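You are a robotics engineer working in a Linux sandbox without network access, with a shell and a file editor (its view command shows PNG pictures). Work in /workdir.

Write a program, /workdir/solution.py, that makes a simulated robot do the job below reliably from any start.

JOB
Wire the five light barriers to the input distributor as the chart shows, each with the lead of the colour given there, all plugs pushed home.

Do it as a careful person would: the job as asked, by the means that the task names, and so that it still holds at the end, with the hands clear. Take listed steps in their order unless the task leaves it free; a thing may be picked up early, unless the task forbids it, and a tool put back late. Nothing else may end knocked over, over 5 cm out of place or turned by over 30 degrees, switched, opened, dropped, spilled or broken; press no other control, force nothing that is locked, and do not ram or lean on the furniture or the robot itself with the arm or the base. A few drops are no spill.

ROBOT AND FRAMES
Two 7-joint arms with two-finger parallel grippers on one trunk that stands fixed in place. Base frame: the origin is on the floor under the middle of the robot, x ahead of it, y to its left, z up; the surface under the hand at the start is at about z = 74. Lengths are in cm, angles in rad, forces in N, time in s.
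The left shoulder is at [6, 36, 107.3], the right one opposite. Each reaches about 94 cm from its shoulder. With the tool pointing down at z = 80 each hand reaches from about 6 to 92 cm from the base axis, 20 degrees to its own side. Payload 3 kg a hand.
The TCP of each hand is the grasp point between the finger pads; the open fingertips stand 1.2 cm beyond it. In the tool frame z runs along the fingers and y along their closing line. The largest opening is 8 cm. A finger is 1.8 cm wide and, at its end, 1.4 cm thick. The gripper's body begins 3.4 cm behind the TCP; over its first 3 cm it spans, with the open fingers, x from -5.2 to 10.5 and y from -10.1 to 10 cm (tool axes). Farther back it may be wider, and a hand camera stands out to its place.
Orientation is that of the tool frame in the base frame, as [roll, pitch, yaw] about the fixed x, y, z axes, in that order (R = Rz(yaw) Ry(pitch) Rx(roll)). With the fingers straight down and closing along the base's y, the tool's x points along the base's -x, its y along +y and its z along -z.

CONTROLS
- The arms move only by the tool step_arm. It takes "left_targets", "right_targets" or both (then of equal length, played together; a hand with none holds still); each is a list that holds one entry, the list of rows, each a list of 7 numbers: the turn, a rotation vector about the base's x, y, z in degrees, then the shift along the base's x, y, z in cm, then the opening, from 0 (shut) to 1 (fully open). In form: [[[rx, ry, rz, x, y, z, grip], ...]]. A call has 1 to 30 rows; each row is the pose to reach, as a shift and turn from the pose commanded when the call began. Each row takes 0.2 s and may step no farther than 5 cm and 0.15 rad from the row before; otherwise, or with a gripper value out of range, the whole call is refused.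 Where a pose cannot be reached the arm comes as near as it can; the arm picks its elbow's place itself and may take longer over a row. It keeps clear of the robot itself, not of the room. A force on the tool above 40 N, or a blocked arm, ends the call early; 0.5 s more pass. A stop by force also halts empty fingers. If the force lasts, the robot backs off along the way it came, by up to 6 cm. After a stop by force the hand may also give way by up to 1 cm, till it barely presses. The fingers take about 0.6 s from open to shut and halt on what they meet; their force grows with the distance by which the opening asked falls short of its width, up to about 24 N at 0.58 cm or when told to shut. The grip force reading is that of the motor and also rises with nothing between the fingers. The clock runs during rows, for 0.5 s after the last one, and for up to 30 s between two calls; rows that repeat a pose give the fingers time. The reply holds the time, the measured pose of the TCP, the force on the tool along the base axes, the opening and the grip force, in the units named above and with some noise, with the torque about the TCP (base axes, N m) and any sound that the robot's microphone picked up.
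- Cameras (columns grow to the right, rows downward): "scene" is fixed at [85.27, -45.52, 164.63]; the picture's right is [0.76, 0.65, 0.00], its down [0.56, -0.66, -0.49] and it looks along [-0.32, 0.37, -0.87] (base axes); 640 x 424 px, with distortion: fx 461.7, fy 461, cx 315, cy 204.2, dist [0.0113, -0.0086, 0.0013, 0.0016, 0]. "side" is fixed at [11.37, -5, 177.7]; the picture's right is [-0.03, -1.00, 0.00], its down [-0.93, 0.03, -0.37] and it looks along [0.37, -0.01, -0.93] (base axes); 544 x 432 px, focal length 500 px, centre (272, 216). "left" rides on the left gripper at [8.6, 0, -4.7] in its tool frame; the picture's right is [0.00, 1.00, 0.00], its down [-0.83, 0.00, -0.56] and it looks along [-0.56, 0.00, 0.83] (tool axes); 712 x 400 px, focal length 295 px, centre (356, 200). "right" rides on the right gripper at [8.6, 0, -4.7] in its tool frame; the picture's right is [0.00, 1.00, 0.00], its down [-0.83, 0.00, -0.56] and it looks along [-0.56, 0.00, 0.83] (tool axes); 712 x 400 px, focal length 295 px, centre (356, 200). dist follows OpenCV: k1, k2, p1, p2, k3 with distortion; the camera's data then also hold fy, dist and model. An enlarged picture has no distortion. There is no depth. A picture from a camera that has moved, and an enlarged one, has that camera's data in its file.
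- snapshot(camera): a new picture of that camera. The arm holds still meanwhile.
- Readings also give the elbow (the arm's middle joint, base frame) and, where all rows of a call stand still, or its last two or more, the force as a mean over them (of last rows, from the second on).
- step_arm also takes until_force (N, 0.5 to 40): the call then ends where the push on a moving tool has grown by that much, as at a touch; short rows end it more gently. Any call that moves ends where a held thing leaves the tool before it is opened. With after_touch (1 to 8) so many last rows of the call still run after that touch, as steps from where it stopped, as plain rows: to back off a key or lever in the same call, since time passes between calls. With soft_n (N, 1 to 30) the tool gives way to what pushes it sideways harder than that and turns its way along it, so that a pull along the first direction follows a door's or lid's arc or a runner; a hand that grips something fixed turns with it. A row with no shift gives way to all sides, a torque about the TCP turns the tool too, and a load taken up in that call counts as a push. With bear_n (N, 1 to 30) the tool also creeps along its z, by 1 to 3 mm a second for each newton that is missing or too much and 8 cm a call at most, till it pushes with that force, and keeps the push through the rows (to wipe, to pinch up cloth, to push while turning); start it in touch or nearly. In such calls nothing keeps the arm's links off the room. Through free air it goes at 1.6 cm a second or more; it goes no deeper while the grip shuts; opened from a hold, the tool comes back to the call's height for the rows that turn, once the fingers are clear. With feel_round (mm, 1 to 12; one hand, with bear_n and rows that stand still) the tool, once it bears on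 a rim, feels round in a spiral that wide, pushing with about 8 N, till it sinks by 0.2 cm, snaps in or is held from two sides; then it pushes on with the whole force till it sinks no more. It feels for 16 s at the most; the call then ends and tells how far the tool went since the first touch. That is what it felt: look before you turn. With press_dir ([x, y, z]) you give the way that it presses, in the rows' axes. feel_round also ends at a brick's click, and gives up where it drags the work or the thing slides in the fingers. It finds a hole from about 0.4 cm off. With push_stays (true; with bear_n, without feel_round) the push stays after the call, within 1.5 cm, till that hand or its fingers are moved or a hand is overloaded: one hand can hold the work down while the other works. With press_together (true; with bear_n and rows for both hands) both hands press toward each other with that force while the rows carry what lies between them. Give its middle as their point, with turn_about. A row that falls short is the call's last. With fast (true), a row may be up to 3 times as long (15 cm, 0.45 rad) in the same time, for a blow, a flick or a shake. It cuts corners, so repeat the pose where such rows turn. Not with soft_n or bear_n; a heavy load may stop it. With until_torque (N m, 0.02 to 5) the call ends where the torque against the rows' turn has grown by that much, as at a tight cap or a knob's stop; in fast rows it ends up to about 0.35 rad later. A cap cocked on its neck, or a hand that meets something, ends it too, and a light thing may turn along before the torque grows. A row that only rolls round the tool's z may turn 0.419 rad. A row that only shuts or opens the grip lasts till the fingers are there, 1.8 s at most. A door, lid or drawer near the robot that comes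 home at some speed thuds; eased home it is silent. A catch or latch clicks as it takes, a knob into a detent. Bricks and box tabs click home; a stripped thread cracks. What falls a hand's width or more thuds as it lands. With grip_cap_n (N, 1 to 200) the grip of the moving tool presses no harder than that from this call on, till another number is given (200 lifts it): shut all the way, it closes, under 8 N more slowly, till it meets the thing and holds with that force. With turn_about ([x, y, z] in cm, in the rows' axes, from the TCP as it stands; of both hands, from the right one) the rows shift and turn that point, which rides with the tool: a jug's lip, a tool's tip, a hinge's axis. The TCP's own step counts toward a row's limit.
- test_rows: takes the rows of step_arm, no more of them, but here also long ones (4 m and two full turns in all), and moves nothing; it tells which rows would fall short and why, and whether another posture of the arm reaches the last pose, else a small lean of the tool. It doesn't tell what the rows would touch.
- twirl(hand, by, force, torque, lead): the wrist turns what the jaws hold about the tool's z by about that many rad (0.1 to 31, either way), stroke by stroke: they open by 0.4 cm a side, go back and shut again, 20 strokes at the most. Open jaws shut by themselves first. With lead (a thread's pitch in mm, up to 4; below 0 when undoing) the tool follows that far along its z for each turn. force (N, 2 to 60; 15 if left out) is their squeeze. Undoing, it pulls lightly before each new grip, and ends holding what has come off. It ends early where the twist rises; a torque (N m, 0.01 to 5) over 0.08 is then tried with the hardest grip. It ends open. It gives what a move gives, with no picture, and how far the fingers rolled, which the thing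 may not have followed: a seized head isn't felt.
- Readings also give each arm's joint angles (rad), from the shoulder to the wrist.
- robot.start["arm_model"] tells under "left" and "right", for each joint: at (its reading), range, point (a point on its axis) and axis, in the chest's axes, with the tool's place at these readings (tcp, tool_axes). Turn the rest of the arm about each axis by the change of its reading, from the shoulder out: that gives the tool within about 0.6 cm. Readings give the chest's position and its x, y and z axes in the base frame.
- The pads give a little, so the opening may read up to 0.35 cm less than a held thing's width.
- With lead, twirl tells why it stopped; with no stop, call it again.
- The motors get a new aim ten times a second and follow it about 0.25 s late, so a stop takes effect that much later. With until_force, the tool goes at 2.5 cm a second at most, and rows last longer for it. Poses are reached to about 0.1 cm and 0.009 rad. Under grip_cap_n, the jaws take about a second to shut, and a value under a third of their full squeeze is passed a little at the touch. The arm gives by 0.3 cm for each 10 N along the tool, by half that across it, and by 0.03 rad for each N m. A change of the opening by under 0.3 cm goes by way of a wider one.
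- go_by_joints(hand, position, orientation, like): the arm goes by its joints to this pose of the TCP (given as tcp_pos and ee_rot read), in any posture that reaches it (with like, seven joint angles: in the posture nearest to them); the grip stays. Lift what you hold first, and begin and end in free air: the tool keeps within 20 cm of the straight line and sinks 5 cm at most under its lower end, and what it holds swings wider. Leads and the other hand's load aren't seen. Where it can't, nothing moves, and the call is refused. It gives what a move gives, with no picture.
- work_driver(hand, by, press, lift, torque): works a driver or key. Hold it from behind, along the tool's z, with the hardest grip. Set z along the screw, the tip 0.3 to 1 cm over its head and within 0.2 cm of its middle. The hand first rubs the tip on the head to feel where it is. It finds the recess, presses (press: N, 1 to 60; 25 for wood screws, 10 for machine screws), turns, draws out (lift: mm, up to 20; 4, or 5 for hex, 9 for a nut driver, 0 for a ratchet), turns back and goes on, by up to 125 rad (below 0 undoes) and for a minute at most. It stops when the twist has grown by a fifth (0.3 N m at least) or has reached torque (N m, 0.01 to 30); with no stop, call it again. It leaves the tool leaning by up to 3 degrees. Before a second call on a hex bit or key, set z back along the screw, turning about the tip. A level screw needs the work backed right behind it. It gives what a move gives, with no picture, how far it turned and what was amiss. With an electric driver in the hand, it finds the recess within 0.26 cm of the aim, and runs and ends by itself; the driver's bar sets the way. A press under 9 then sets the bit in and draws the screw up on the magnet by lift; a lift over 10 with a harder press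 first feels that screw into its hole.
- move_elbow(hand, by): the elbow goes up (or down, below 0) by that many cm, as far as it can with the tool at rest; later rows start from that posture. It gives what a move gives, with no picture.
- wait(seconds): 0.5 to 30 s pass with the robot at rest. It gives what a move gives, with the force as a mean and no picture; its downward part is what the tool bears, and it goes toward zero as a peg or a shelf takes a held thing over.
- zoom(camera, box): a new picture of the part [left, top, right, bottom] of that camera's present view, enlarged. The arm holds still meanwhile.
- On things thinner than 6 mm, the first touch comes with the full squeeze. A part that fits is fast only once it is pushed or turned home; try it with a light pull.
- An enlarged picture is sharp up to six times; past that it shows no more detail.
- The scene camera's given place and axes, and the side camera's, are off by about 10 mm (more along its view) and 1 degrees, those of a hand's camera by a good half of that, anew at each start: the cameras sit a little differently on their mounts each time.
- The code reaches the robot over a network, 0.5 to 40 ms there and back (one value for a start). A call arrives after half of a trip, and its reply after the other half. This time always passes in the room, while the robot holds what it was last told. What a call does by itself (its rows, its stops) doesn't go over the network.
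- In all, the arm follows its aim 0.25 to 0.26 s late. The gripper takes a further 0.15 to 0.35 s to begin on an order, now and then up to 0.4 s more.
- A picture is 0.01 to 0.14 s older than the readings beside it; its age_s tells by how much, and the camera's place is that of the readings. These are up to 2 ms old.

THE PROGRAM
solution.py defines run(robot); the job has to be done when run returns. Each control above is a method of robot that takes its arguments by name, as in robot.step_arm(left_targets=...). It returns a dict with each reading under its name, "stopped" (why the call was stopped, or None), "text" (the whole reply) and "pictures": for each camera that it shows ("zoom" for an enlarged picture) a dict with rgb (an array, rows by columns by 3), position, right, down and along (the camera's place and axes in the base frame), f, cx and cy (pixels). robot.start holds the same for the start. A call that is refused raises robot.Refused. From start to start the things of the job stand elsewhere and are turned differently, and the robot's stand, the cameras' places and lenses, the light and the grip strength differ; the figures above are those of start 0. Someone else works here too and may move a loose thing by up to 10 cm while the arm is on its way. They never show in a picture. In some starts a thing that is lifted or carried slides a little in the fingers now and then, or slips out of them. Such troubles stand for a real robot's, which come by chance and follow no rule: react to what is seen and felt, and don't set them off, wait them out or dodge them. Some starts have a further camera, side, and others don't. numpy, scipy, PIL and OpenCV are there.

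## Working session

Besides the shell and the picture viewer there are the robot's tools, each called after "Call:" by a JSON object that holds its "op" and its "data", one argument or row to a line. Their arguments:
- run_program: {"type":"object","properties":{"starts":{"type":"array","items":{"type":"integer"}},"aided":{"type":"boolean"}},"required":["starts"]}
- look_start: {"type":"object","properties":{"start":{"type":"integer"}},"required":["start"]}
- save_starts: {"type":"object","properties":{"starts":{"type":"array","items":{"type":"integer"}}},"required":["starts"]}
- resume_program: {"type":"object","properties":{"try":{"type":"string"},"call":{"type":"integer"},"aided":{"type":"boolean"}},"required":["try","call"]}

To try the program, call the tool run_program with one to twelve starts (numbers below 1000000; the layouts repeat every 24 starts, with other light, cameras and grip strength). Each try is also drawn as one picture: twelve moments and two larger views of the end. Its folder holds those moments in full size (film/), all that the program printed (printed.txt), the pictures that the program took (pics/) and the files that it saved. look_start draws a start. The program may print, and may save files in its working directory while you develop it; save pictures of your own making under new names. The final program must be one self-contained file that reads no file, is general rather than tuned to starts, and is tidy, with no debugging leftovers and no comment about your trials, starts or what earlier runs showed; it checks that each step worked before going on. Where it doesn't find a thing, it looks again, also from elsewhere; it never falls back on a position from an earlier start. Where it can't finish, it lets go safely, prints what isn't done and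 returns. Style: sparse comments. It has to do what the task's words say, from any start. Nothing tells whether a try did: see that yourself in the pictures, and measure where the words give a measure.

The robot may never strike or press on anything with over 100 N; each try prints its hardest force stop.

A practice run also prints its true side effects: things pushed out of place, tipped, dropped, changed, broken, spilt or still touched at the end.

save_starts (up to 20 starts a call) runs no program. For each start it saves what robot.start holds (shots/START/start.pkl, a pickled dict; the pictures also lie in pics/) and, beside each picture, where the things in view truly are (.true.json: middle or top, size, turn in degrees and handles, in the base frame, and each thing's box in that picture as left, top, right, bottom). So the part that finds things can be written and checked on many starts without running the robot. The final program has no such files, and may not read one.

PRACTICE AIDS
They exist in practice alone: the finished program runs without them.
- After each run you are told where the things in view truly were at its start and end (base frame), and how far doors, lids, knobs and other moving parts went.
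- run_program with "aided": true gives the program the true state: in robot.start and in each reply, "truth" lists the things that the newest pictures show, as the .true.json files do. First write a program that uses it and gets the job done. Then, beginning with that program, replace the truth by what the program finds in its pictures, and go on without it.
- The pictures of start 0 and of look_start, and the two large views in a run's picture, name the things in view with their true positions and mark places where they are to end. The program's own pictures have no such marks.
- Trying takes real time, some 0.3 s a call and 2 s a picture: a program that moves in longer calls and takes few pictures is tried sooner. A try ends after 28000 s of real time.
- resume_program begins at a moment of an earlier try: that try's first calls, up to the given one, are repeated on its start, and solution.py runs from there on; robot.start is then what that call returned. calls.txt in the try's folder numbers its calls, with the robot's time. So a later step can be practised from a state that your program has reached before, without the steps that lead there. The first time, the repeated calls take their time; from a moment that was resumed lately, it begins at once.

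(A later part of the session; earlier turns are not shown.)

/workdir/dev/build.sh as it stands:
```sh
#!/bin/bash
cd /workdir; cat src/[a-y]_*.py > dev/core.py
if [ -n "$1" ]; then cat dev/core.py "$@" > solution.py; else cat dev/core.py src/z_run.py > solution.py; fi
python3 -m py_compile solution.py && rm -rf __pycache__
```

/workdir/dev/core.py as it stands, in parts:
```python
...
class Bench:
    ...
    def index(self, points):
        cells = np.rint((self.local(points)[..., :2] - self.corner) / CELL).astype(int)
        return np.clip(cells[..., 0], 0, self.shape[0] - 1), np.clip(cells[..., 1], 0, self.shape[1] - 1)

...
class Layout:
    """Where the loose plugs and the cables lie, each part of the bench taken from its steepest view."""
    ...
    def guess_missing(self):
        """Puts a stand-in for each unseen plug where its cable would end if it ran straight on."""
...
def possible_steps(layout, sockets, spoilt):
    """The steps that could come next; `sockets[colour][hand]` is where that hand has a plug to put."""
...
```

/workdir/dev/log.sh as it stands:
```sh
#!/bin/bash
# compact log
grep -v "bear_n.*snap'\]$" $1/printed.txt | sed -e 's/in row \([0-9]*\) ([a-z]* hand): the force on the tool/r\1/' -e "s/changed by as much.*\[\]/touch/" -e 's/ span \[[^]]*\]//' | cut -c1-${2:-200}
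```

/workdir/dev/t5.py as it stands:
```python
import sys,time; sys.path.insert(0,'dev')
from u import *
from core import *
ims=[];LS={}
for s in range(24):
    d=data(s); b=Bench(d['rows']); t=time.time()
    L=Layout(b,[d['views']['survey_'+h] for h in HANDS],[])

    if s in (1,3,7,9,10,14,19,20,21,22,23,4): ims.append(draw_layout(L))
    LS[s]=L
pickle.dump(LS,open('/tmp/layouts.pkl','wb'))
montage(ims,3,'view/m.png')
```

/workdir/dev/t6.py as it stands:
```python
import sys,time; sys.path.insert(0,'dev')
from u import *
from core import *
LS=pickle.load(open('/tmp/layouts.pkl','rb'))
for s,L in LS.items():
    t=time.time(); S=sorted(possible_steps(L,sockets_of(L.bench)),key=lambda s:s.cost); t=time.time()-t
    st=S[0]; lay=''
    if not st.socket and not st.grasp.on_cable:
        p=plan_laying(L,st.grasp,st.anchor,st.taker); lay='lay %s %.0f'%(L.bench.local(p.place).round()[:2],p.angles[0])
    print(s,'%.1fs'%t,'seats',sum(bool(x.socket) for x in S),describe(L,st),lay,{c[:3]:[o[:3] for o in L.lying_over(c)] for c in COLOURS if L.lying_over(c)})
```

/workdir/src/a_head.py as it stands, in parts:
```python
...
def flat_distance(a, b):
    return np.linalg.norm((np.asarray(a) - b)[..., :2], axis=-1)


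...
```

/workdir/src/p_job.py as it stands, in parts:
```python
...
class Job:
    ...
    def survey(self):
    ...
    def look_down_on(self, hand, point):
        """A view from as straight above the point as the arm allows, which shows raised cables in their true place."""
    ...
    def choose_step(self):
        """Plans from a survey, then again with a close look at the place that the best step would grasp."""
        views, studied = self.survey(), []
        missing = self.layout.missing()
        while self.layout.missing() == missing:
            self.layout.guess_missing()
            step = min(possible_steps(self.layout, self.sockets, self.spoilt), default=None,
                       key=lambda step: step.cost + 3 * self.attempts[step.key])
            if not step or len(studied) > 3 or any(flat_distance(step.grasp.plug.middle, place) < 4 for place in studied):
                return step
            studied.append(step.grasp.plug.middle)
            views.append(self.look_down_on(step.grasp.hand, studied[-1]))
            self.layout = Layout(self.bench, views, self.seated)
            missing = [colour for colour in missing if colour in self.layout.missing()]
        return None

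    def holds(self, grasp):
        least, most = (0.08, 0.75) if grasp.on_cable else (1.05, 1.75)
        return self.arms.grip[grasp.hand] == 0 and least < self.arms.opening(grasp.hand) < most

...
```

```bash
cd /workdir; dev/build.sh dev/dbg.py; sed -i 's/sockets_of(L.bench))/sockets_of(L.bench),[])/' dev/t6.py; time python3 dev/t5.py; time python3 dev/t6.py
```

```text
0 1.7s seats 8 1.1 green/right/tow (-2 -36 1) s3.5 k0 p0 r0 d0.68 c0.1 tow (-19 -12 36)>(-27 -30 36) rest (-13 1 1) lay [-21. -32.] -90 {'bla': ['yel']}
1 1.5s seats 9 1.1 green/left/tow (-7 34 1) s3.5 k0 p0 r0 d0.68 c0.1 tow (-18 11 36)>(-27 38 36) rest (-16 5 1) lay [-24.  36.] 60 {'red': ['yel']}
2 1.4s seats 9 1.1 green/left/tow (-6 33 1) s3.5 k0 p0 r0 d0.68 c0.1 tow (-16 10 36)>(-27 38 36) rest (-15 6 1) lay [-24.  32.] 60 {'red': ['bla'], 'yel': ['bla']}
3 2.4s seats 7 1.0 red/left/lay (-5 26 1) s3.5 k-160 p-12 r0 d0.68 c1.9 lay [-18.  20.] -90 {'bla': ['blu']}
4 1.3s seats 8 1.1 yellow/left/tow (-11 39 1) s3.5 k0 p0 r0 d0.68 c0.1 tow (-16 15 36)>(-27 38 36) rest (-12 7 1) lay [-24.  38.] 90 {'bla': ['blu']}
5 1.5s seats 9 3.1 green/left/tow (-6 31 1) s3.5 k0 p0 r0 d0.68 c0.1 tow (-21 19 20)>(-27 38 20) rest (-14 -5 1) lay [-20.  38.] 90 {'red': ['yel'], 'gre': ['red']}
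6 1.9s seats 8 1.1 green/right/tow (-9 -37 1) s3.5 k0 p0 r0 d0.68 c0.1 tow (-20 -14 36)>(-27 -30 36) rest (-13 1 1) lay [-18. -38.] -90 {'bla': ['blu']}
7 2.1s seats 8 1.1 red/right/tow (-7 -39 1) s3.5 k0 p0 r0 d0.68 c0.1 tow (-16 -15 36)>(-27 -38 36) rest (-12 -7 1) lay [-15. -38.] -90 {'yel': ['blu'], 'gre': ['blu'], 'blu': ['bla']}
8 1.5s seats 8 1.1 red/left/tow (-6 35 1) s3.5 k0 p0 r0 d0.68 c0.1 tow (-15 11 36)>(-27 38 36) rest (-13 7 1) lay [-24.  30.] 90 {'gre': ['red']}
9 2.4s seats 7 1.1 green/right/tow (-4 -38 1) s3.5 k0 p0 r0 d0.68 c0.1 tow (-19 -14 36)>(-27 -34 36) rest (-14 -2 1) lay [-16. -30.] -90 {'yel': ['red', 'bla'], 'blu': ['bla']}
10 2.2s seats 8 1.4 red/left/lay (-4 26 1) s3.5 k20 p24 r0 d0.82 c2.8 lay [-21.  18.] 90 {'gre': ['red'], 'bla': ['blu']}
11 2.0s seats 8 1.1 red/right/tow (-8 -38 1) s3.5 k0 p0 r0 d0.68 c0.1 tow (-20 -15 36)>(-27 -38 36) rest (-17 -5 1) lay [-24. -38.] -90 {}
12 2.0s seats 8 3.1 green/right/tow (-6 -38 1) s3.5 k0 p0 r0 d0.68 c0.1 tow (-20 -20 28)>(-27 -38 28) rest (-13 -1 1) lay [-24. -38.] -90 {'gre': ['red']}
13 1.9s seats 8 1.1 green/right/lay (-9 -20 1) s3.5 k140 p0 r0 d0.68 c2.2 lay [-20.   6.] 120 {'red': ['gre'], 'yel': ['bla']}
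14 2.5s seats 7 1.2 red/left/lay (-5 26 1) s2.7 k-160 p-12 r0 d0.68 c2.5 lay [-22.  21.] -120 {'yel': ['gre'], 'gre': ['yel']}
15 1.9s seats 8 1.1 yellow/left/tow (-16 37 1) s3.5 k0 p0 r0 d0.68 c0.1 tow (-16 15 36)>(-27 38 36) rest (-13 7 1) lay [-19.  38.] 90 {'gre': ['yel'], 'bla': ['red', 'yel']}
16 1.8s seats 8 1.1 green/left/tow (-12 34 1) s3.5 k0 p0 r0 d0.68 c0.1 tow (-15 11 36)>(-27 38 36) rest (-13 7 1) lay [-15.  38.] 90 {'bla': ['red', 'gre']}
17 1.0s seats 10 14.0 red/left/seat (-12 21 1) s3.7 k0 p0 r0 d0.96 c1.4  {'red': ['gre'], 'yel': ['gre', 'bla'], 'bla': ['gre']}
18 1.9s seats 8 1.3 green/left/tow (-5 29 1) s3.5 k0 p12 r0 d0.68 c0.6 tow (-17 5 36)>(-27 28 36) rest (-14 -4 1) lay [-24.  38.] 90 {'blu': ['bla']}
19 1.9s seats 8 1.4 green/left/lay (-6 24 1) s3.5 k-140 p-12 r0 d0.68 c2.7 lay [-24.  14.] -90 {'red': ['bla', 'yel'], 'bla': ['blu']}
20 2.5s seats 7 1.1 yellow/left/tow (-16 34 1) s3.5 k0 p0 r0 d0.68 c0.1 tow (-16 14 36)>(-27 38 36) rest (-13 7 1) lay [-16.  38.] 90 {'red': ['gre', 'bla'], 'gre': ['yel']}
21 1.7s seats 8 1.1 green/left/tow (-4 30 1) s3.5 k0 p0 r0 d0.68 c0.1 tow (-20 18 20)>(-27 38 20) rest (-13 -5 1) lay [-18.  28.] 90 {'red': ['gre'], 'blu': ['bla']}
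22 1.6s seats 9 1.5 green/left/tow (-2 32 1) s3.5 k0 p0 r-6 d0.82 c1.0 tow (-21 20 20)>(-27 38 20) rest (-13 -5 1) lay [-24.  38.] 60 {}
23 2.0s seats 8 1.3 red/left/tow (-1 33 1) s3.5 k180 p0 r0 d0.68 c0.6 tow (-16 13 36)>(-27 38 36) rest (-13 7 1) lay [-24.  38.] -90 {'gre': ['red']}
real	1m14.517s
user	1m8.479s
sys	0m6.102s

real	0m47.048s
user	0m39.134s
sys	0m7.816s
```

```bash
cd /workdir; python3 - <<'E'
import re
p='src/p_job.py'; s=open(p).read()
old=s[s.index("        views, studied = self.survey(), []\n"):s.index("    def holds(")]
new='''        views, studied = self.survey(), []
        while True:
            self.layout.guess_missing()
            step = min(possible_steps(self.layout, self.sockets, self.spoilt), default=None,
                       key=lambda step: step.cost + 3 * self.attempts[step.key])
            place = step and step.grasp.plug.middle
            if not step or len(studied) > 3 or any(flat_distance(place, other) < 4 for other in studied):
                return step
            studied.append(place)
            views.append(self.look_down_on(step.grasp.hand, place))
            self.layout = Layout(self.bench, views, self.seated)

'''
open(p,'w').write(s.replace(old,new))
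E
dev/build.sh dev/dbg.py
```

```text
(no output)
```

Call:
{"op": "run_program", "data": {
  "starts": [29,31,24,25],
  "aided": true
}}

```text
start 29: the program ran to its end; ended at 1213 s after 657 calls; force stops 0; side effects: none; picture: runs/014_start29/film.png
truly, at the start (base frame, cm): yellow lead middle [64.4, -9.8, 74.3]; yellow plug middle [65.4, 17.8, 74.7], turned -9.0 degrees; yellow plug middle [65.1, -37.4, 74.7], turned 179.0 degrees; green lead middle [67.6, 4.9, 74.3]; green plug middle [69.5, 32.4, 74.7], turned -8.0 degrees; green plug middle [66.2, -22.5, 74.7], turned -175.0 degrees; blue lead middle [49.9, -3.7, 74.3]; blue plug middle [50.6, 23.9, 74.7], turned -2.0 degrees; blue plug middle [48.8, -31.3, 74.7], turned 178.0 degrees; red lead middle [69.4, -1.6, 74.4]; red plug middle [63.2, 25.0, 74.7], turned 5.0 degrees; red plug middle [69.6, -27.6, 74.7], turned 152.0 degrees; black lead middle [58.1, 8.1, 74.3]; black plug middle [60.8, 35.6, 74.7], turned -6.0 degrees; black plug middle [55.1, -19.4, 74.7], turned 174.0 degrees
truly, at the end (base frame, cm): yellow lead middle [62.4, 5.4, 76.1]; yellow plug middle [73.6, 24.0, 78.2], turned -89.0 degrees; yellow plug middle [73.6, -9.2, 78.2], turned -90.0 degrees; green lead middle [62.3, 0.9, 76.0]; green plug middle [73.6, 19.0, 78.2], turned -86.0 degrees; green plug middle [73.6, -17.6, 78.2], turned -91.0 degrees; blue lead middle [59.4, 3.6, 75.7]; blue plug middle [73.6, 14.0, 78.2], turned -89.0 degrees; blue plug middle [73.6, -5.0, 78.2], turned -93.0 degrees; red lead middle [62.0, -6.7, 76.2]; red plug middle [73.6, 9.0, 78.2], turned -90.0 degrees; red plug middle [73.6, -21.8, 78.2], turned -91.0 degrees; black lead middle [59.3, -4.4, 76.0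]; black plug middle [73.6, 4.0, 78.2], turned -93.0 degrees; black plug middle [73.6, -13.4, 78.2], turned -87.0 degrees; wiring chart middle [96.9, 2.1, 87.3], turned -96.0 degrees
] [58.03, 15.16, 85.14] [0.0, -0.7, -0.1] 1.75  ['left hand out of reach, approached as far as the arm can: row 1 (row 1: joint 1, 7 at its end (1 is at the sho']
   #592 l [] [57.99, 15.15, 84.99] [-0.5, 0.3, -0.5] 1.75  ['left hand out of reach, approached as far as the arm can: row 1 (row 1: joint 1, 7 at its end (1 is at the sho']
   #593 l [] [58.02, 15.13, 84.83] [-0.2, -0.2, -0.4] 1.75  ['left hand out of reach, approached as far as the arm can: row 1 (row 1: joint 1, 7 at its end (1 is at the sho']
Trying again: the left hand fell short.
GAPS #597 B1 0.01 B2 -0.05 B3 -0.05 B4 -0.03 X2 0.05 X4 -0.01 X1 -0.01 X5 -0.03 X3 0.01 | least q 0.52
SURVEY #600 t=1112 bla(-15,29,77|0.66) 
   #601 l [] [64.72, 28.12, 90.85] [0.5, -0.1, 0.4] 7.99 in row 8 (left hand): the arm was blocked; the commanded pose is no ['the left forearm leant on something, up to 35 N']
   #602 l [] [66.59, 28.72, 87.57] [0.9, 0.2, -0.1] 7.99 in row 2 (left hand): the arm was blocked; the commanded pose is no ['the left forearm leant on something, up to 21 N']
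Trying again: stopped in row 2 (left hand): the arm was blocked; the commanded pose is now the measured one.
   #603 l [] [66.63, 28.77, 87.92] [-0.6, -0.1, -0.3] 7.99  ['the left forearm leant on something, up to 23 N']
   #604 r [] [51.23, -32.33, 106.24] [-0.1, -0.1, 0.7] 7.97  ['the left forearm leant on something, up to 14 N']
   #605 l [] [66.56, 28.71, 88.2] [-0.2, 0.4, -0.7] 7.99 in row 2 (left hand): the arm was blocked; the commanded pose is no ['the left forearm leant on something, up to 65 N']
SURVEY #607 t=1121 bla(-15,29,78|0.71) 
   #608 l [] [66.78, 28.75, 87.32] [0.8, 0.3, 0.1] 7.99 in row 2 (left hand): the arm was blocked (forearm on something out ['the left forearm leant on something, up to 34 N']
   close #610 (-14.9 28.8 0.7) from (-15.0 29.2 20.4)
STEP 11.1 black/left/lay  (-14.9 28.8 0.7) s3.5 k0 p0 r0 d0.68 c0.1
SURVEY #629 t=1157 bla(-17,30,89|0.65) 
   close #632 (-16.6 29.8 0.7) from (-16.6 30.1 20.5)
STEP 12.9 black/left/seat B5 (-16.5 29.9 0.7) s3.7 k0 p0 r0 d0.68 c0.0
   truth before err 0.11 0.03 0.05 tilt 90 span [77.3, 79.2] w 1.37
   push #649 True off [-0.1   0.06  0.01] w 1.37 pitch 0.0
GAPS #654 B1 -0.01 B2 -0.07 B3 -0.03 B4 -0.03 B5 -0.03 X2 0.07 X4 0.05 X1 0.05 X5 0.01 X3 0.05 | least q 0.55
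   #657 l [] [71.6, 14.47, 96.18] [0.5, 0.2, -0.2] 7.97 in row 2 (left hand): the arm was blocked (forearm on something out ['the left forearm leant on something, up to 87 N']
All ten plugs are home.

start 31: the program ran to its end; ended at 1194 s after 626 calls; force stops 1, the hardest at 40 N; side effects: none; picture: runs/014_start31/film.png
truly, at the start (base frame, cm): yellow lead middle [57.3, 6.8, 74.3]; yellow plug middle [58.2, 34.4, 74.7], turned -2.0 degrees; yellow plug middle [56.5, -20.8, 74.7], turned -180.0 degrees; green lead middle [64.2, -4.3, 74.4]; green plug middle [70.5, 22.6, 74.7], turned -20.0 degrees; green plug middle [57.5, -31.1, 74.7], turned 162.0 degrees; blue lead middle [56.0, 5.9, 74.4]; blue plug middle [50.3, 32.9, 74.7], turned -169.0 degrees; blue plug middle [64.1, -20.3, 74.7], turned 24.0 degrees; red lead middle [69.5, -12.0, 74.3]; red plug middle [73.4, 15.3, 74.7], turned 165.0 degrees; red plug middle [68.0, -39.7, 74.7], turned -3.0 degrees; black lead middle [54.6, -7.1, 74.3]; black plug middle [56.3, 20.5, 74.7], turned -12.0 degrees; black plug middle [54.9, -34.7, 74.7], turned -179.0 degrees
truly, at the end (base frame, cm): yellow lead middle [61.5, 7.0, 75.9]; yellow plug middle [73.7, 24.0, 78.2], turned -86.0 degrees; yellow plug middle [73.6, -9.2, 78.2], turned -87.0 degrees; green lead middle [63.6, 0.1, 75.9]; green plug middle [73.6, 19.0, 78.2], turned -90.0 degrees; green plug middle [73.6, -17.6, 78.2], turned -90.0 degrees; blue lead middle [65.1, -2.0, 77.3]; blue plug middle [73.6, -5.0, 78.2], turned -90.0 degrees; blue plug middle [73.6, 13.9, 78.2], turned -88.0 degrees; red lead middle [61.1, -8.0, 76.0]; red plug middle [73.6, 9.0, 78.2], turned 90.0 degrees; red plug middle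 [73.6, -21.8, 78.2], turned 90.0 degrees; black lead middle [59.8, -3.5, 75.6]; black plug middle [73.6, 4.0, 78.2], turned -89.0 degrees; black plug middle [73.6, -13.4, 78.2], turned -94.0 degrees
58|0.76) yel(-18,-19,-90|0.84) 
   close #372 (-16.2 39.3 0.8) from (-16.3 34.8 21.2)
STEP 12.1 blue/left/tow  (-16.2 39.3 0.8) s3.5 k0 p0 r0 d0.68 c0.1 tow (-23.8 30.2 20.0)>(-25.5 38.0 20.0) rest (-15.9 -6.1 0.8)
SURVEY #393 t=753 blu(-16,-9,-77|0.82) blu(-16,40,112|0.77) yel(-18,-19,-89|0.83) 
   close #396 (-18.4 -19.1 0.8) from (-18.6 -19.3 19.1)
   close #399 (-23.4 12.0 0.2) from (-23.4 12.0 21.1)
STEP 16.1 blue/left/cable  (-23.3 11.6 0.2) s0.0 k0 p0 r0 d1.03 c0.2 tow (-20.6 3.7 8.0)>(-27.0 24.0 8.0) rest (-22.2 8.8 0.8)
SURVEY #425 t=815 blu(-19,9,-47|0.84) yel(-18,-19,-90|0.87) MISSING ['blue']
   close #428 (-19.0 8.6 0.8) from (-19.2 8.3 18.9)
STEP 16.8 blue/right/lay  (-18.9 8.7 0.8) s3.5 k0 p0 r0 d0.96 c11.5
SURVEY #448 t=852 blu(-24,8,-49|0.80) yel(-18,-19,-90|0.87) MISSING ['blue']
   close #451 (-18.4 -18.9 0.8) from (-18.7 -19.3 19.0)
STEP 12.3 yellow/right/lay  (-18.4 -19.0 0.8) s1.9 k160 p0 r0 d0.68 c2.6
SURVEY #478 t=901 blu(-24,8,-50|0.81) yel(-22,-18,-93|0.86) MISSING ['blue']
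   close #481 (-23.9 8.3 0.8) from (-23.8 8.1 21.2)
STEP 12.9 blue/left/seat B3 (-23.8 8.2 0.8) s3.7 k0 p0 r0 d0.68 c0.0
   truth before err 0.05 -0.02 0.07 tilt 90 span [77.2, 79.3] w 1.37
   push #501 True off [0.06 0.03 0.01] w 1.37 pitch 0.0
SURVEY #512 t=960 yel(-23,-18,-93|0.87) MISSING ['blue']
   close #515 (-22.5 -17.8 0.8) from (-22.6 -18.0 19.0)
STEP 15.0 yellow/right/seat X2 (-22.5 -17.8 0.8) s3.7 k0 p0 r0 d0.96 c1.6
   truth before err 0.11 -0.00 -0.01 tilt 90 span [77.2, 79.0] w 1.33
   push #533 True off [-0.12 -0.04  0.25] w 1.32 pitch 0.0
SURVEY #544 t=1018  MISSING ['blue']
   close #547 (-21.8 37.2 0.2) from (-21.8 34.8 21.1)
STEP 16.0 blue/left/cable  (-21.9 37.2 0.2) s0.0 k0 p0 r0 d1.03 c0.0 tow (-15.2 41.1 4.0)>(-27.0 -4.0 4.0) rest (-23.6 9.0 0.8)
SURVEY #570 t=1083 blu(-21,7,52|0.79) 
   close #573 (-20.9 7.3 0.8) from (-21.1 7.1 19.1)
   close #576 (-25.8 -8.9 0.2) from (-25.9 -9.2 19.0)
STEP 16.0 blue/right/cable  (-26.1 -9.0 0.2) s0.0 k0 p0 r0 d1.03 c0.0 tow (-19.3 -4.8 4.0)>(-18.0 -16.0 4.0) rest (-19.7 -1.8 0.8)
SURVEY #598 t=1140 blu(-23,-4,119|0.80) 
   close #601 (-23.4 -4.4 0.8) from (-23.6 -4.6 19.0)
STEP 13.2 blue/right/seat X1 (-23.5 -4.3 0.8) s3.7 k0 p0 r0 d0.96 c1.4
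   truth before err 0.12 -0.03 0.02 tilt 90 span [77.0, 79.1] w 1.35
   push #618 True off [-0.12 -0.05  0.12] w 1.35 pitch 0.0
GAPS #623 B1 0.03 B2 -0.01 B3 0.03 B4 0.01 B5 0.05 X2 -0.01 X4 -0.03 X1 -0.05 X5 -0.03 X3 0.05 | least q 0.50
All ten plugs are home.

start 24: the program ran to its end; ended at 727 s after 437 calls; force stops 0; side effects: lb blue lead a on the floor; lb blue lead b on the floor; picture: runs/014_start24/film.png
truly, at the start (base frame, cm): yellow lead middle [49.6, -2.3, 74.4]; yellow plug middle [49.5, 24.9, 74.7], turned 3.0 degrees; yellow plug middle [48.2, -29.6, 74.7], turned -178.0 degrees; green lead middle [60.8, -14.4, 74.3]; green plug middle [59.2, 13.2, 74.7], turned -3.0 degrees; green plug middle [63.3, -41.9, 74.7], turned -178.0 degrees; blue lead middle [40.1, -14.9, 74.3]; blue plug middle [39.7, 12.7, 74.7], turned 0.0 degrees; blue plug middle [40.2, -42.6, 74.7], turned -180.0 degrees; red lead middle [62.6, 4.7, 74.3]; red plug middle [62.8, 32.4, 74.7], turned 179.0 degrees; red plug middle [62.5, -22.9, 74.7], turned -3.0 degrees; black lead middle [50.2, -8.5, 74.3]; black plug middle [45.5, 18.7, 74.7], turned 9.0 degrees; black plug middle [53.8, -35.8, 74.7], turned -171.0 degrees; wiring chart middle [86.1, -2.7, 87.3], turned -91.0 degrees
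truly, at the end (base frame, cm): yellow lead middle [51.6, 1.6, 75.8]; yellow plug middle [63.7, 19.0, 78.2], turned -90.0 degrees; yellow plug middle [63.6, -14.2, 78.2], turned -91.0 degrees; green lead middle [52.2, -4.2, 76.3]; green plug middle [63.6, 14.0, 78.2], turned 91.0 degrees; green plug middle [63.6, -22.6, 78.2], turned 88.0 degrees; blue lead middle [22.6, -8.3, 0.4]; blue plug middle [15.7, -34.9, 0.8], turned 176.0 degrees; blue plug middle [31.8, 17.9, 0.8], turned -18.0 degrees; red lead middle [50.9, -11.2, 76.1]; red plug middle [63.6, 4.0, 78.2], turned 90.0 degrees; red plug middle [63.6, -26.8, 78.2], turned 90.0 degrees; black lead middle [49.9, -9.4, 75.7]; black plug middle [63.6, -1.0, 78.2], turned -90.0 degrees; black plug middle [63.6, -18.4, 78.2], turned -87.0 degrees
255 True off [-0.12 -0.13  0.16] w 1.35 pitch 0.0
SURVEY #266 t=504  MISSING ['blue']
NO STEP #266 t=504  MISSING ['blue']
GAPS #269 B1 0.01 B2 -0.07 B4 -0.05 B5 0.01 X2 -0.01 X4 -0.05 X5 -0.03 X3 -0.03 | least q 0.50
SURVEY #278 t=520  MISSING ['blue']
NO STEP #278 t=520  MISSING ['blue']
GAPS #281 B1 0.01 B2 -0.03 B4 -0.01 B5 0.01 X2 0.03 X4 -0.01 X5 0.01 X3 -0.01 | least q 0.51
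SURVEY #290 t=535  MISSING ['blue']
NO STEP #290 t=535  MISSING ['blue']
GAPS #293 B1 0.03 B2 -0.07 B4 -0.01 B5 0.03 X2 0.03 X4 -0.01 X5 -0.01 X3 0.01 | least q 0.51
SURVEY #302 t=550  MISSING ['blue']
NO STEP #302 t=550  MISSING ['blue']
GAPS #305 B1 0.03 B2 -0.05 B4 -0.01 B5 0.03 X2 0.03 X4 -0.03 X5 -0.01 X3 0.01 | least q 0.50
SURVEY #314 t=566  MISSING ['blue']
NO STEP #314 t=566  MISSING ['blue']
GAPS #317 B1 0.07 B2 -0.03 B4 0.03 B5 0.05 X2 0.03 X4 0.01 X5 -0.01 X3 -0.01 | least q 0.49
SURVEY #326 t=581  MISSING ['blue']
NO STEP #326 t=581  MISSING ['blue']
GAPS #329 B1 0.03 B2 -0.01 B4 0.03 B5 0.05 X2 0.03 X4 -0.01 X5 0.01 X3 0.01 | least q 0.51
SURVEY #338 t=596  MISSING ['blue']
NO STEP #338 t=596  MISSING ['blue']
GAPS #341 B1 0.03 B2 -0.03 B4 -0.01 B5 0.01 X2 0.01 X4 -0.03 X5 -0.01 X3 -0.01 | least q 0.52
SURVEY #350 t=612  MISSING ['blue']
NO STEP #350 t=612  MISSING ['blue']
GAPS #353 B1 0.03 B2 -0.03 B4 -0.01 B5 0.01 X2 0.03 X4 -0.03 X5 -0.01 X3 0.01 | least q 0.51
SURVEY #362 t=627  MISSING ['blue']
NO STEP #362 t=627  MISSING ['blue']
GAPS #365 B1 0.03 B2 -0.05 B4 -0.01 B5 0.03 X2 0.03 X4 -0.03 X5 0.01 X3 0.01 | least q 0.51
SURVEY #374 t=642  MISSING ['blue']
NO STEP #374 t=642  MISSING ['blue']
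GAPS #377 B1 0.03 B2 -0.03 B4 0.01 B5 0.03 X2 0.05 X4 0.01 X5 0.01 X3 0.01 | least q 0.51
SURVEY #386 t=657  MISSING ['blue']
NO STEP #386 t=657  MISSING ['blue']
GAPS #389 B1 0.05 B2 -0.05 B4 -0.03 B5 0.01 X2 0.01 X4 -0.03 X5 -0.03 X3 -0.01 | least q 0.50
SURVEY #398 t=673  MISSING ['blue']
NO STEP #398 t=673  MISSING ['blue']
GAPS #401 B1 0.03 B2 -0.05 B4 -0.01 B5 0.03 X2 0.03 X4 -0.03 X5 -0.01 X3 0.01 | least q 0.50
SURVEY #410 t=689  MISSING ['blue']
NO STEP #410 t=689  MISSING ['blue']
GAPS #413 B1 0.03 B2 -0.03 B4 0.01 B5 0.03 X2 0.03 X4 -0.01 X5 -0.01 X3 0.01 | least q 0.51
SURVEY #422 t=705  MISSING ['blue']
NO STEP #422 t=705  MISSING ['blue']
GAPS #425 B1 0.05 B2 -0.03 B4 -0.01 B5 0.03 X2 -0.01 X4 -0.07 X5 -0.03 X3 -0.05 | least q 0.50
SURVEY #434 t=720  MISSING ['blue']
NO STEP #434 t=720  MISSING ['blue']
Stopped: .
Not done: blue lead to B3, blue lead to X1.

start 25: the program ran to its end; ended at 624 s after 339 calls; force stops 0; side effects: none; picture: runs/014_start25/film.png
truly, at the start (base frame, cm): yellow lead middle [67.9, -13.0, 74.4]; yellow plug middle [62.3, 14.1, 74.7], turned 6.0 degrees; yellow plug middle [73.4, -40.1, 74.7], turned -169.0 degrees; green lead middle [72.7, 2.6, 74.3]; green plug middle [73.0, 30.3, 74.7], turned -1.0 degrees; green plug middle [72.1, -25.0, 74.7], turned 179.0 degrees; blue lead middle [54.0, -10.4, 74.3]; blue plug middle [53.8, 17.2, 74.7], turned 0.0 degrees; blue plug middle [53.8, -38.1, 74.7], turned -180.0 degrees; red lead middle [67.9, -14.9, 74.3]; red plug middle [68.8, 12.3, 74.7], turned 7.0 degrees; red plug middle [66.7, -42.2, 74.7], turned 179.0 degrees; black lead middle [59.5, -4.1, 74.3]; black plug middle [57.8, 23.5, 74.7], turned 3.0 degrees; black plug middle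 [60.9, -31.7, 74.7], turned -177.0 degrees
truly, at the end (base frame, cm): yellow lead middle [67.9, -0.5, 76.1]; yellow plug middle [78.6, 19.0, 78.2], turned 91.0 degrees; yellow plug middle [78.6, -14.2, 78.2], turned -88.0 degrees; green lead middle [67.6, -4.2, 75.6]; green plug middle [78.6, 14.0, 78.2], turned -90.0 degrees; green plug middle [78.6, -22.6, 78.2], turned -90.0 degrees; blue lead middle [64.3, -0.5, 75.9]; blue plug middle [78.6, 9.0, 78.2], turned -89.0 degrees; blue plug middle [78.6, -10.0, 78.2], turned -90.0 degrees; red lead middle [66.7, -9.4, 75.6]; red plug middle [78.6, 4.0, 78.2], turned -89.0 degrees; red plug middle [78.6, -26.8, 78.2], turned -91.0 degrees; black lead middle [64.9, -6.7, 75.9]; black plug middle [78.6, -1.0, 78.2], turned -90.0 degrees; black plug middle [78.6, -18.4, 78.2], turned -88.0 degrees
5 (-26.0 -29.6 0.8) from (-25.3 -29.8 19.4)
   close #158 (-10.5 -7.9 0.8) from (-9.8 -8.3 19.3)
STEP 14.4 green/right/seat X4 (-10.3 -7.9 0.8) s3.7 k0 p0 r0 d0.68 c0.0
   truth before err 0.03 -0.05 -0.05 tilt 90 span [77.1, 79.0] w 1.34
   push #175 True off [0.04 0.06 0.24] w 1.34 pitch 0.0
SURVEY #180 t=304 bla(-22,27,93|0.76) bla(-19,-26,-87|0.70) blu(-26,-29,-101|0.85) gre(-18,27,82|0.80) yel(-18,18,95|0.86) yel(-7,-34,-78|0.79) 
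   close #183 (-25.9 -29.3 0.8) from (-25.3 -29.5 19.3)
STEP 14.2 blue/right/seat X1 (-25.8 -29.3 0.8) s3.7 k0 p0 r0 d0.96 c1.4
   truth before err -0.09 -0.02 0.06 tilt 90 span [77.1, 79.1] w 1.36
   push #198 True off [0.04 0.12 0.17] w 1.36 pitch 0.0
SURVEY #203 t=360 bla(-22,27,93|0.72) bla(-19,-26,-87|0.70) gre(-18,27,82|0.80) yel(-18,18,95|0.87) yel(-7,-34,-79|0.79) 
   close #206 (-19.1 -26.1 0.8) from (-18.3 -26.3 19.3)
STEP 12.9 black/right/seat X3 (-18.9 -26.1 0.8) s3.7 k0 p0 r0 d0.68 c0.0
   truth before err 0.03 -0.03 -0.06 tilt 90 span [77.1, 78.9] w 1.34
   push #224 True off [-0.06  0.06  0.25] w 1.34 pitch 0.0
SURVEY #229 t=411 bla(-22,26,95|0.73) gre(-18,27,83|0.81) yel(-18,18,95|0.87) yel(-7,-34,-79|0.80) 
   close #232 (-18.2 27.5 0.8) from (-17.5 26.6 19.8)
STEP 14.8 green/left/seat B2 (-18.0 27.4 0.8) s3.7 k0 p0 r0 d0.96 c1.4
   truth before err 0.05 0.03 0.06 tilt 91 span [77.2, 79.3] w 1.34
   push #250 True off [0.18 0.05 0.06] w 1.34 pitch 0.0
SURVEY #255 t=459 bla(-22,26,95|0.69) yel(-18,18,93|0.82) yel(-7,-34,-78|0.79) 
   close #258 (-6.7 -34.2 0.8) from (-6.0 -34.4 19.3)
STEP 14.3 yellow/right/seat X2 (-6.5 -34.2 0.8) s3.4 k-10 p0 r0 d0.68 c0.6
   truth before err -0.31 0.05 0.13 tilt 91 span [77.4, 79.0] w 1.38
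   push #275 True off [0.26 0.11 0.03] w 1.38 pitch 0.0
SURVEY #280 t=514 bla(-22,26,95|0.71) yel(-18,18,88|0.82) 
   close #283 (-17.8 18.2 0.8) from (-17.1 17.2 19.8)
STEP 14.4 yellow/left/seat B1 (-17.6 18.1 0.8) s3.7 k0 p0 r0 d0.96 c1.4
   truth before err 0.29 0.04 0.01 tilt 90 span [77.0, 79.1] w 1.34
   push #303 True off [-0.03  0.12  0.07] w 1.34 pitch 0.0
SURVEY #308 t=563 bla(-23,27,87|0.70) 
   close #311 (-22.6 26.7 0.8) from (-21.9 25.7 19.7)
STEP 13.4 black/left/seat B5 (-22.4 26.7 0.8) s3.7 k0 p-9 r0 d0.68 c0.4
   truth before err 0.20 -0.00 0.05 tilt 90 span [77.1, 79.2] w 1.35
   push #331 True off [ 0.01 -0.04  0.09] w 1.35 pitch -9.0
GAPS #336 B1 -0.03 B2 -0.05 B3 -0.03 B4 -0.03 B5 -0.03 X2 0.01 X4 -0.03 X1 -0.03 X5 -0.01 X3 0.01 | least q 0.53
All ten plugs are home.
```

```bash
cd /workdir; dev/log.sh runs/014_start24 220 | head -40
```

```text
SURVEY #30 t=22 bla(-11,-30,-80|0.73) bla(-19,23,99|0.69) blu(-25,-37,-89|0.82) blu(-25,17,90|0.78) gre(-6,17,89|0.75) gre(-2,-36,-88|0.74) red(-2,-17,-94|0.80) red(-2,36,90|0.71) yel(-17,-24,-87|0.85) yel(-15,29,93|0.81
   close #33 (-1.7 -36.0 0.8) from (-4.0 -36.5 20.1)
STEP 1.1 green/right/tow  (-1.7 -36.2 0.8) s3.5 k0 p0 r0 d0.68 c0.1 tow (-19.2 -12.5 36.0)>(-27.0 -30.0 36.0) rest (-13.0 1.3 0.8)
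SURVEY #52 t=68 bla(-11,-30,-80|0.75) bla(-19,23,99|0.69) blu(-25,-37,-89|0.83) blu(-25,17,90|0.78) gre(-21,-33,-56|0.80) gre(-12,3,39|0.78) red(-2,-17,-91|0.79) red(-2,36,89|0.71) yel(-17,-24,-87|0.84) yel(-15,29,93|0.8
   #53 l [] [48.53, 19.36, 104.32] [1.5, 0.2, -1.4] 7.99 in row 3 (right hand): the arm was blocked; the commanded pose is n ['the right forearm leant on something, up to 58 N']
   #54 l [] [67.46, 30.17, 87.16] [0.1, 0.8, -0.1] 7.99  ['the right forearm leant on something, up to 16 N']
   close #55 (-2.3 36.1 0.8) from (-3.7 34.5 19.6)
STEP 1.3 red/left/tow  (-2.2 36.1 0.8) s3.5 k0 p12 r0 d0.68 c0.6 tow (-17.9 11.2 36.0)>(-27.0 28.0 36.0) rest (-10.6 -2.1 0.8)
   #56 l [] [67.49, 30.09, 87.15] [-0.1, -0.5, -0.4] 2.38 in row 2 (right hand): the arm was blocked; the commanded pose is n ['the right forearm leant on something, up to 38 N']
SURVEY #75 t=114 bla(-11,-30,-80|0.74) bla(-19,23,99|0.68) blu(-25,-37,-89|0.84) blu(-25,17,91|0.77) gre(-21,-33,-55|0.80) gre(-12,3,39|0.79) red(-13,-3,-56|0.81) red(-25,36,45|0.79) yel(-17,-24,-87|0.84) yel(-16,29,93|0
   close #78 (-16.8 -23.9 0.8) from (-16.9 -24.6 20.0)
STEP 14.5 yellow/right/seat X2 (-16.8 -24.0 0.8) s4.1 k10 p0 r0 d0.68 c0.7
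   truth before err 0.29 0.03 -0.05 tilt 90 w 1.38
   push #95 True off [-0.34 -0.13  0.1 ] w 1.38 pitch 0.0
SURVEY #100 t=155 bla(-11,-30,-81|0.73) bla(-19,23,99|0.69) blu(-25,-37,-89|0.82) blu(-25,17,90|0.77) gre(-21,-33,-55|0.81) gre(-12,3,38|0.79) red(-13,-2,-41|0.81) red(-24,36,43|0.79) yel(-16,27,95|0.82) 
   close #103 (-11.3 -30.0 0.8) from (-11.4 -30.5 20.0)
STEP 15.6 black/right/seat X3 (-11.3 -30.1 0.8) s3.7 k0 p0 r0 d0.68 c0.0
   truth before err 0.23 0.03 -0.05 tilt 90 w 1.35
   push #119 True off [-0.22 -0.15  0.27] w 1.34 pitch 0.0
SURVEY #124 t=207 bla(-19,21,102|0.68) blu(-25,-37,-89|0.82) blu(-25,17,90|0.78) gre(-21,-33,-54|0.80) gre(-12,3,37|0.77) red(-24,36,43|0.79) red(-13,-2,-42|0.79) yel(-16,27,96|0.82) 
   #125 l [] [49.83, 10.95, 101.0] [-0.6, 0.3, -0.6] 7.98 in row 4 (right hand): the arm was blocked (forearm on something ou ['the right forearm leant on something, up to 46 N']
   #126 l [] [59.26, -1.62, 87.01] [0.1, -0.1, 0.9] 7.98  ['the right forearm leant on something, up to 11 N']
   close #127 (-12.3 3.2 0.8) from (-11.9 2.8 19.5)
STEP 16.2 green/left/seat B2 (-12.2 3.0 0.8) s3.7 k0 p0 r0 d0.96 c1.3
   #128 l [] [59.03, -1.56, 86.91] [-0.2, -0.2, -0.5] 2.4 in row 2 (right hand): the arm was blocked; the commanded pose is n ['the right forearm leant on something, up to 36 N']
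   truth before err 0.12 -0.04 -0.02 tilt 90 w 1.33
   push #143 True off [-0.01  0.04  0.13] w 1.33 pitch 0.0
SURVEY #148 t=258 bla(-19,21,103|0.69) blu(-25,-37,-89|0.82) blu(-25,17,90|0.80) gre(-22,-25,-93|0.81) red(-15,-2,-37|0.80) red(-24,36,41|0.80) yel(-16,27,97|0.81) 
   #149 l [] [48.85, 16.85, 97.27] [1.5, -0.9, -2.7] 8.03 in row 5 (right hand): the arm was blocked; the commanded pose is n ['the right forearm leant on something, up to 37 N']
   #150 l [] [52.08, 16.69, 87.08] [0.6, 0.1, 0.2] 8.03  ['the right forearm leant on something, up to 13 N']
   close #151 (-19.4 21.3 0.8) from (-19.0 21.1 19.6)
STEP 14.5 black/left/seat B5 (-19.3 21.3 0.8) s3.7 k-20 p0 r0 d0.68 c0.8
   truth before err 0.32 0.06 0.10 tilt 92 w 1.36
   push #166 True off [-0.15  0.01 -0.02] w 1.36 pitch 0.0
SURVEY #171 t=309 blu(-25,-37,-90|0.82) blu(-25,17,90|0.79) gre(-22,-24,-95|0.81) red(-15,-2,-37|0.79) red(-24,36,41|0.78) yel(-16,28,94|0.81) 
   #172 l [] [46.82, 25.47, 94.69] [1.3, 0.1, -1.1] 7.96 in row 6 (right hand): the arm was blocked (forearm on something ou ['the right forearm leant on something, up to 31 N']
   close #174 (-23.9 35.6 0.8) from (-23.5 34.7 19.5)
STEP 16.8 red/left/seat B4 (-23.8 35.6 0.8) s3.7 k0 p0 r0 d0.68 c0.0
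   truth before err 0.12 0.01 0.06 tilt 90 w 1.38
   push #188 True off [-0.02  0.01  0.07] w 1.37 pitch 0.0
```

View /workdir/runs/014_start24/film.png

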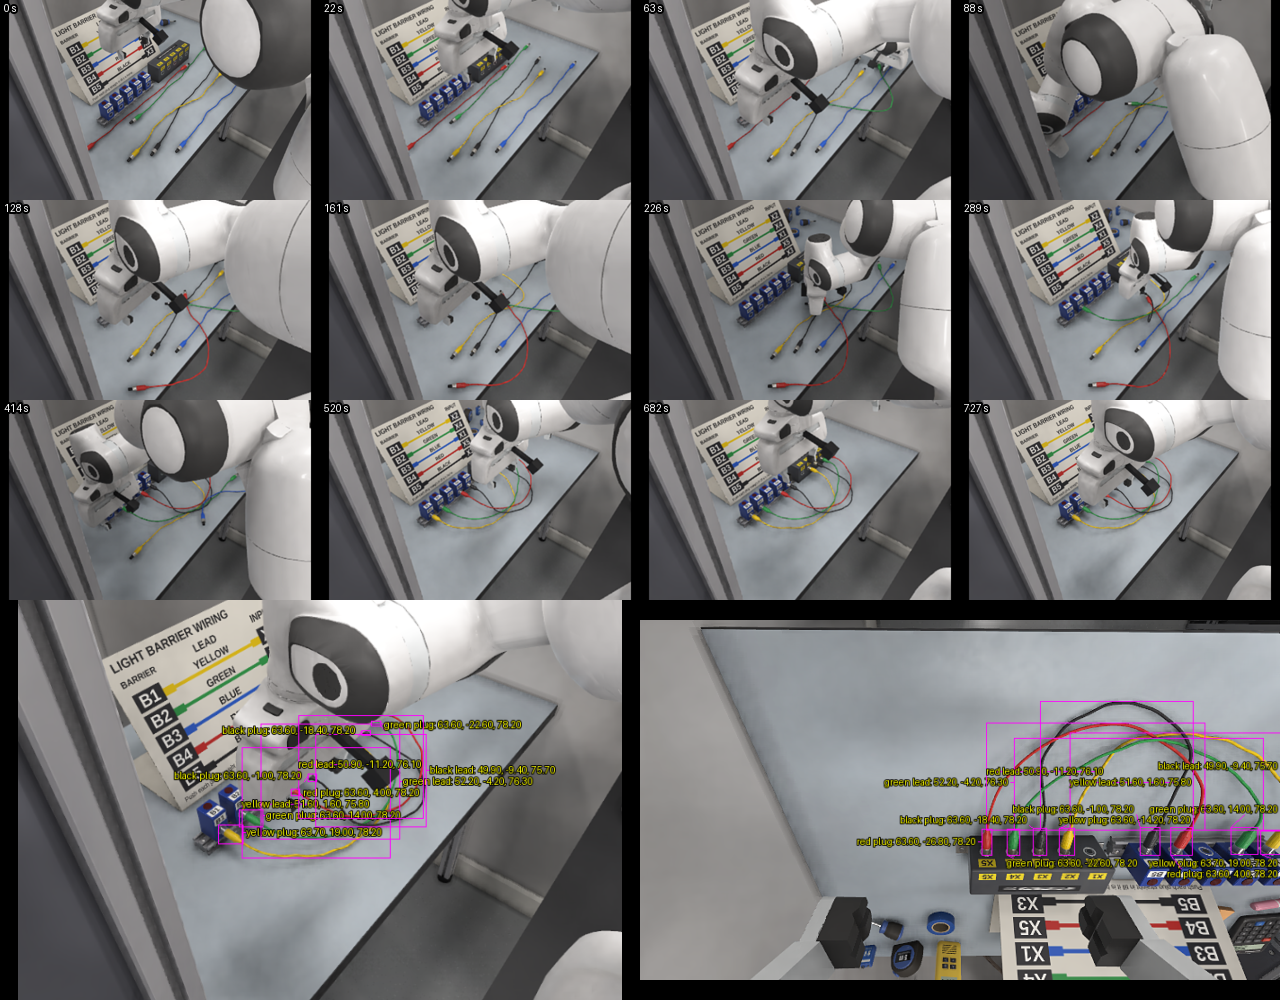

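```bash
cd /workdir; dev/log.sh runs/014_start24 220 | sed -n 40,62p; grep -c leant runs/01[234]*/printed.txt; head -5 runs/014_start24/calls.txt; ls runs/014_start24 runs/014_start24/film
```

```text
   push #188 True off [-0.02  0.01  0.07] w 1.37 pitch 0.0
SURVEY #193 t=361 blu(-25,-37,-89|0.82) blu(-25,17,93|0.74) gre(-22,-24,-94|0.81) red(-15,-3,-31|0.81) yel(-16,28,93|0.81) 
   close #196 (-15.3 -2.5 0.8) from (-15.3 -3.2 20.1)
STEP 14.8 red/right/seat X5 (-15.2 -2.6 0.8) s3.7 k0 p0 r0 d0.68 c0.0
   truth before err 0.01 -0.05 -0.01 tilt 90 w 1.37
   push #211 True off [-0.09 -0.14  0.09] w 1.37 pitch 0.0
SURVEY #216 t=409 blu(-29,-45,-66|0.86) blu(-24,2,126|0.82) gre(-22,-24,-94|0.81) yel(-15,28,92|0.81) 
   close #219 (-15.5 27.6 0.8) from (-14.9 27.3 19.4)
STEP 14.3 yellow/left/seat B1 (-15.4 27.6 0.8) s4.1 k0 p0 r0 d0.68 c0.3
   truth before err 0.12 0.00 -0.00 tilt 90 w 1.37
   push #234 True off [0.02 0.   0.06] w 1.37 pitch 0.0
SURVEY #239 t=454 blu(-29,-45,-66|0.87) blu(-24,2,126|0.82) gre(-22,-24,-95|0.81) 
   close #242 (-22.3 -24.4 0.8) from (-22.4 -25.0 20.0)
STEP 15.1 green/right/seat X4 (-22.4 -24.4 0.8) s3.7 k0 p0 r0 d0.96 c1.4
   #249 r ['until_force'] [42.75, -29.01, 83.89] [-0.3, 0.3, 0.2] 1.35  ['heard: thud']
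   truth before err 0.02 -0.06 0.01 tilt 90 w 1.35
   push #255 True off [-0.12 -0.13  0.16] w 1.35 pitch 0.0
SURVEY #266 t=504  MISSING ['blue']
NO STEP #266 t=504  MISSING ['blue']
GAPS #269 B1 0.01 B2 -0.07 B4 -0.05 B5 0.01 X2 -0.01 X4 -0.05 X5 -0.03 X3 -0.03 | least q 0.50
SURVEY #278 t=520  MISSING ['blue']
NO STEP #278 t=520  MISSING ['blue']
GAPS #281 B1 0.01 B2 -0.03 B4 -0.01 B5 0.01 X2 0.03 X4 -0.01 X5 0.01 X3 -0.01 | least q 0.51
runs/012_start0/printed.txt:0
runs/012_start1/printed.txt:0
runs/012_start15/printed.txt:0
runs/012_start17/printed.txt:0
runs/013_start15/printed.txt:0
runs/013_start17/printed.txt:0
runs/013_start26/printed.txt:0
runs/013_start27/printed.txt:0
runs/013_start28/printed.txt:0
runs/013_start29/printed.txt:0
runs/013_start30/printed.txt:0
runs/013_start31/printed.txt:0
runs/014_start24/printed.txt:9
runs/014_start25/printed.txt:0
runs/014_start29/printed.txt:39
runs/014_start31/printed.txt:0
1 1.6 s step_arm
2 1.6 s snapshot
3 1.7 s snapshot
4 3.7 s step_arm
5 3.8 s snapshot
runs/014_start24:
calls.txt
film
film.png
pics
printed.txt
solution.py
state027.pkl
state049.pkl
state072.pkl
state097.pkl
state121.pkl
state145.pkl
state168.pkl
state190.pkl
state213.pkl
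state236.pkl
state257.pkl
state266.pkl
state269.pkl
state278.pkl
state281.pkl
state290.pkl
state293.pkl
state302.pkl
state305.pkl
state314.pkl
state317.pkl
state326.pkl
state329.pkl
state338.pkl
state341.pkl
state350.pkl
state353.pkl
state362.pkl
state365.pkl
state374.pkl
state377.pkl
state386.pkl
state389.pkl
state398.pkl
state401.pkl
state410.pkl
state413.pkl
state422.pkl
state425.pkl

runs/014_start24/film:
00_0s.png
01_22s.png
02_63s.png
03_88s.png
04_128s.png
05_161s.png
06_226s.png
07_289s.png
08_414s.png
09_520s.png
10_682s.png
11_727s.png
```

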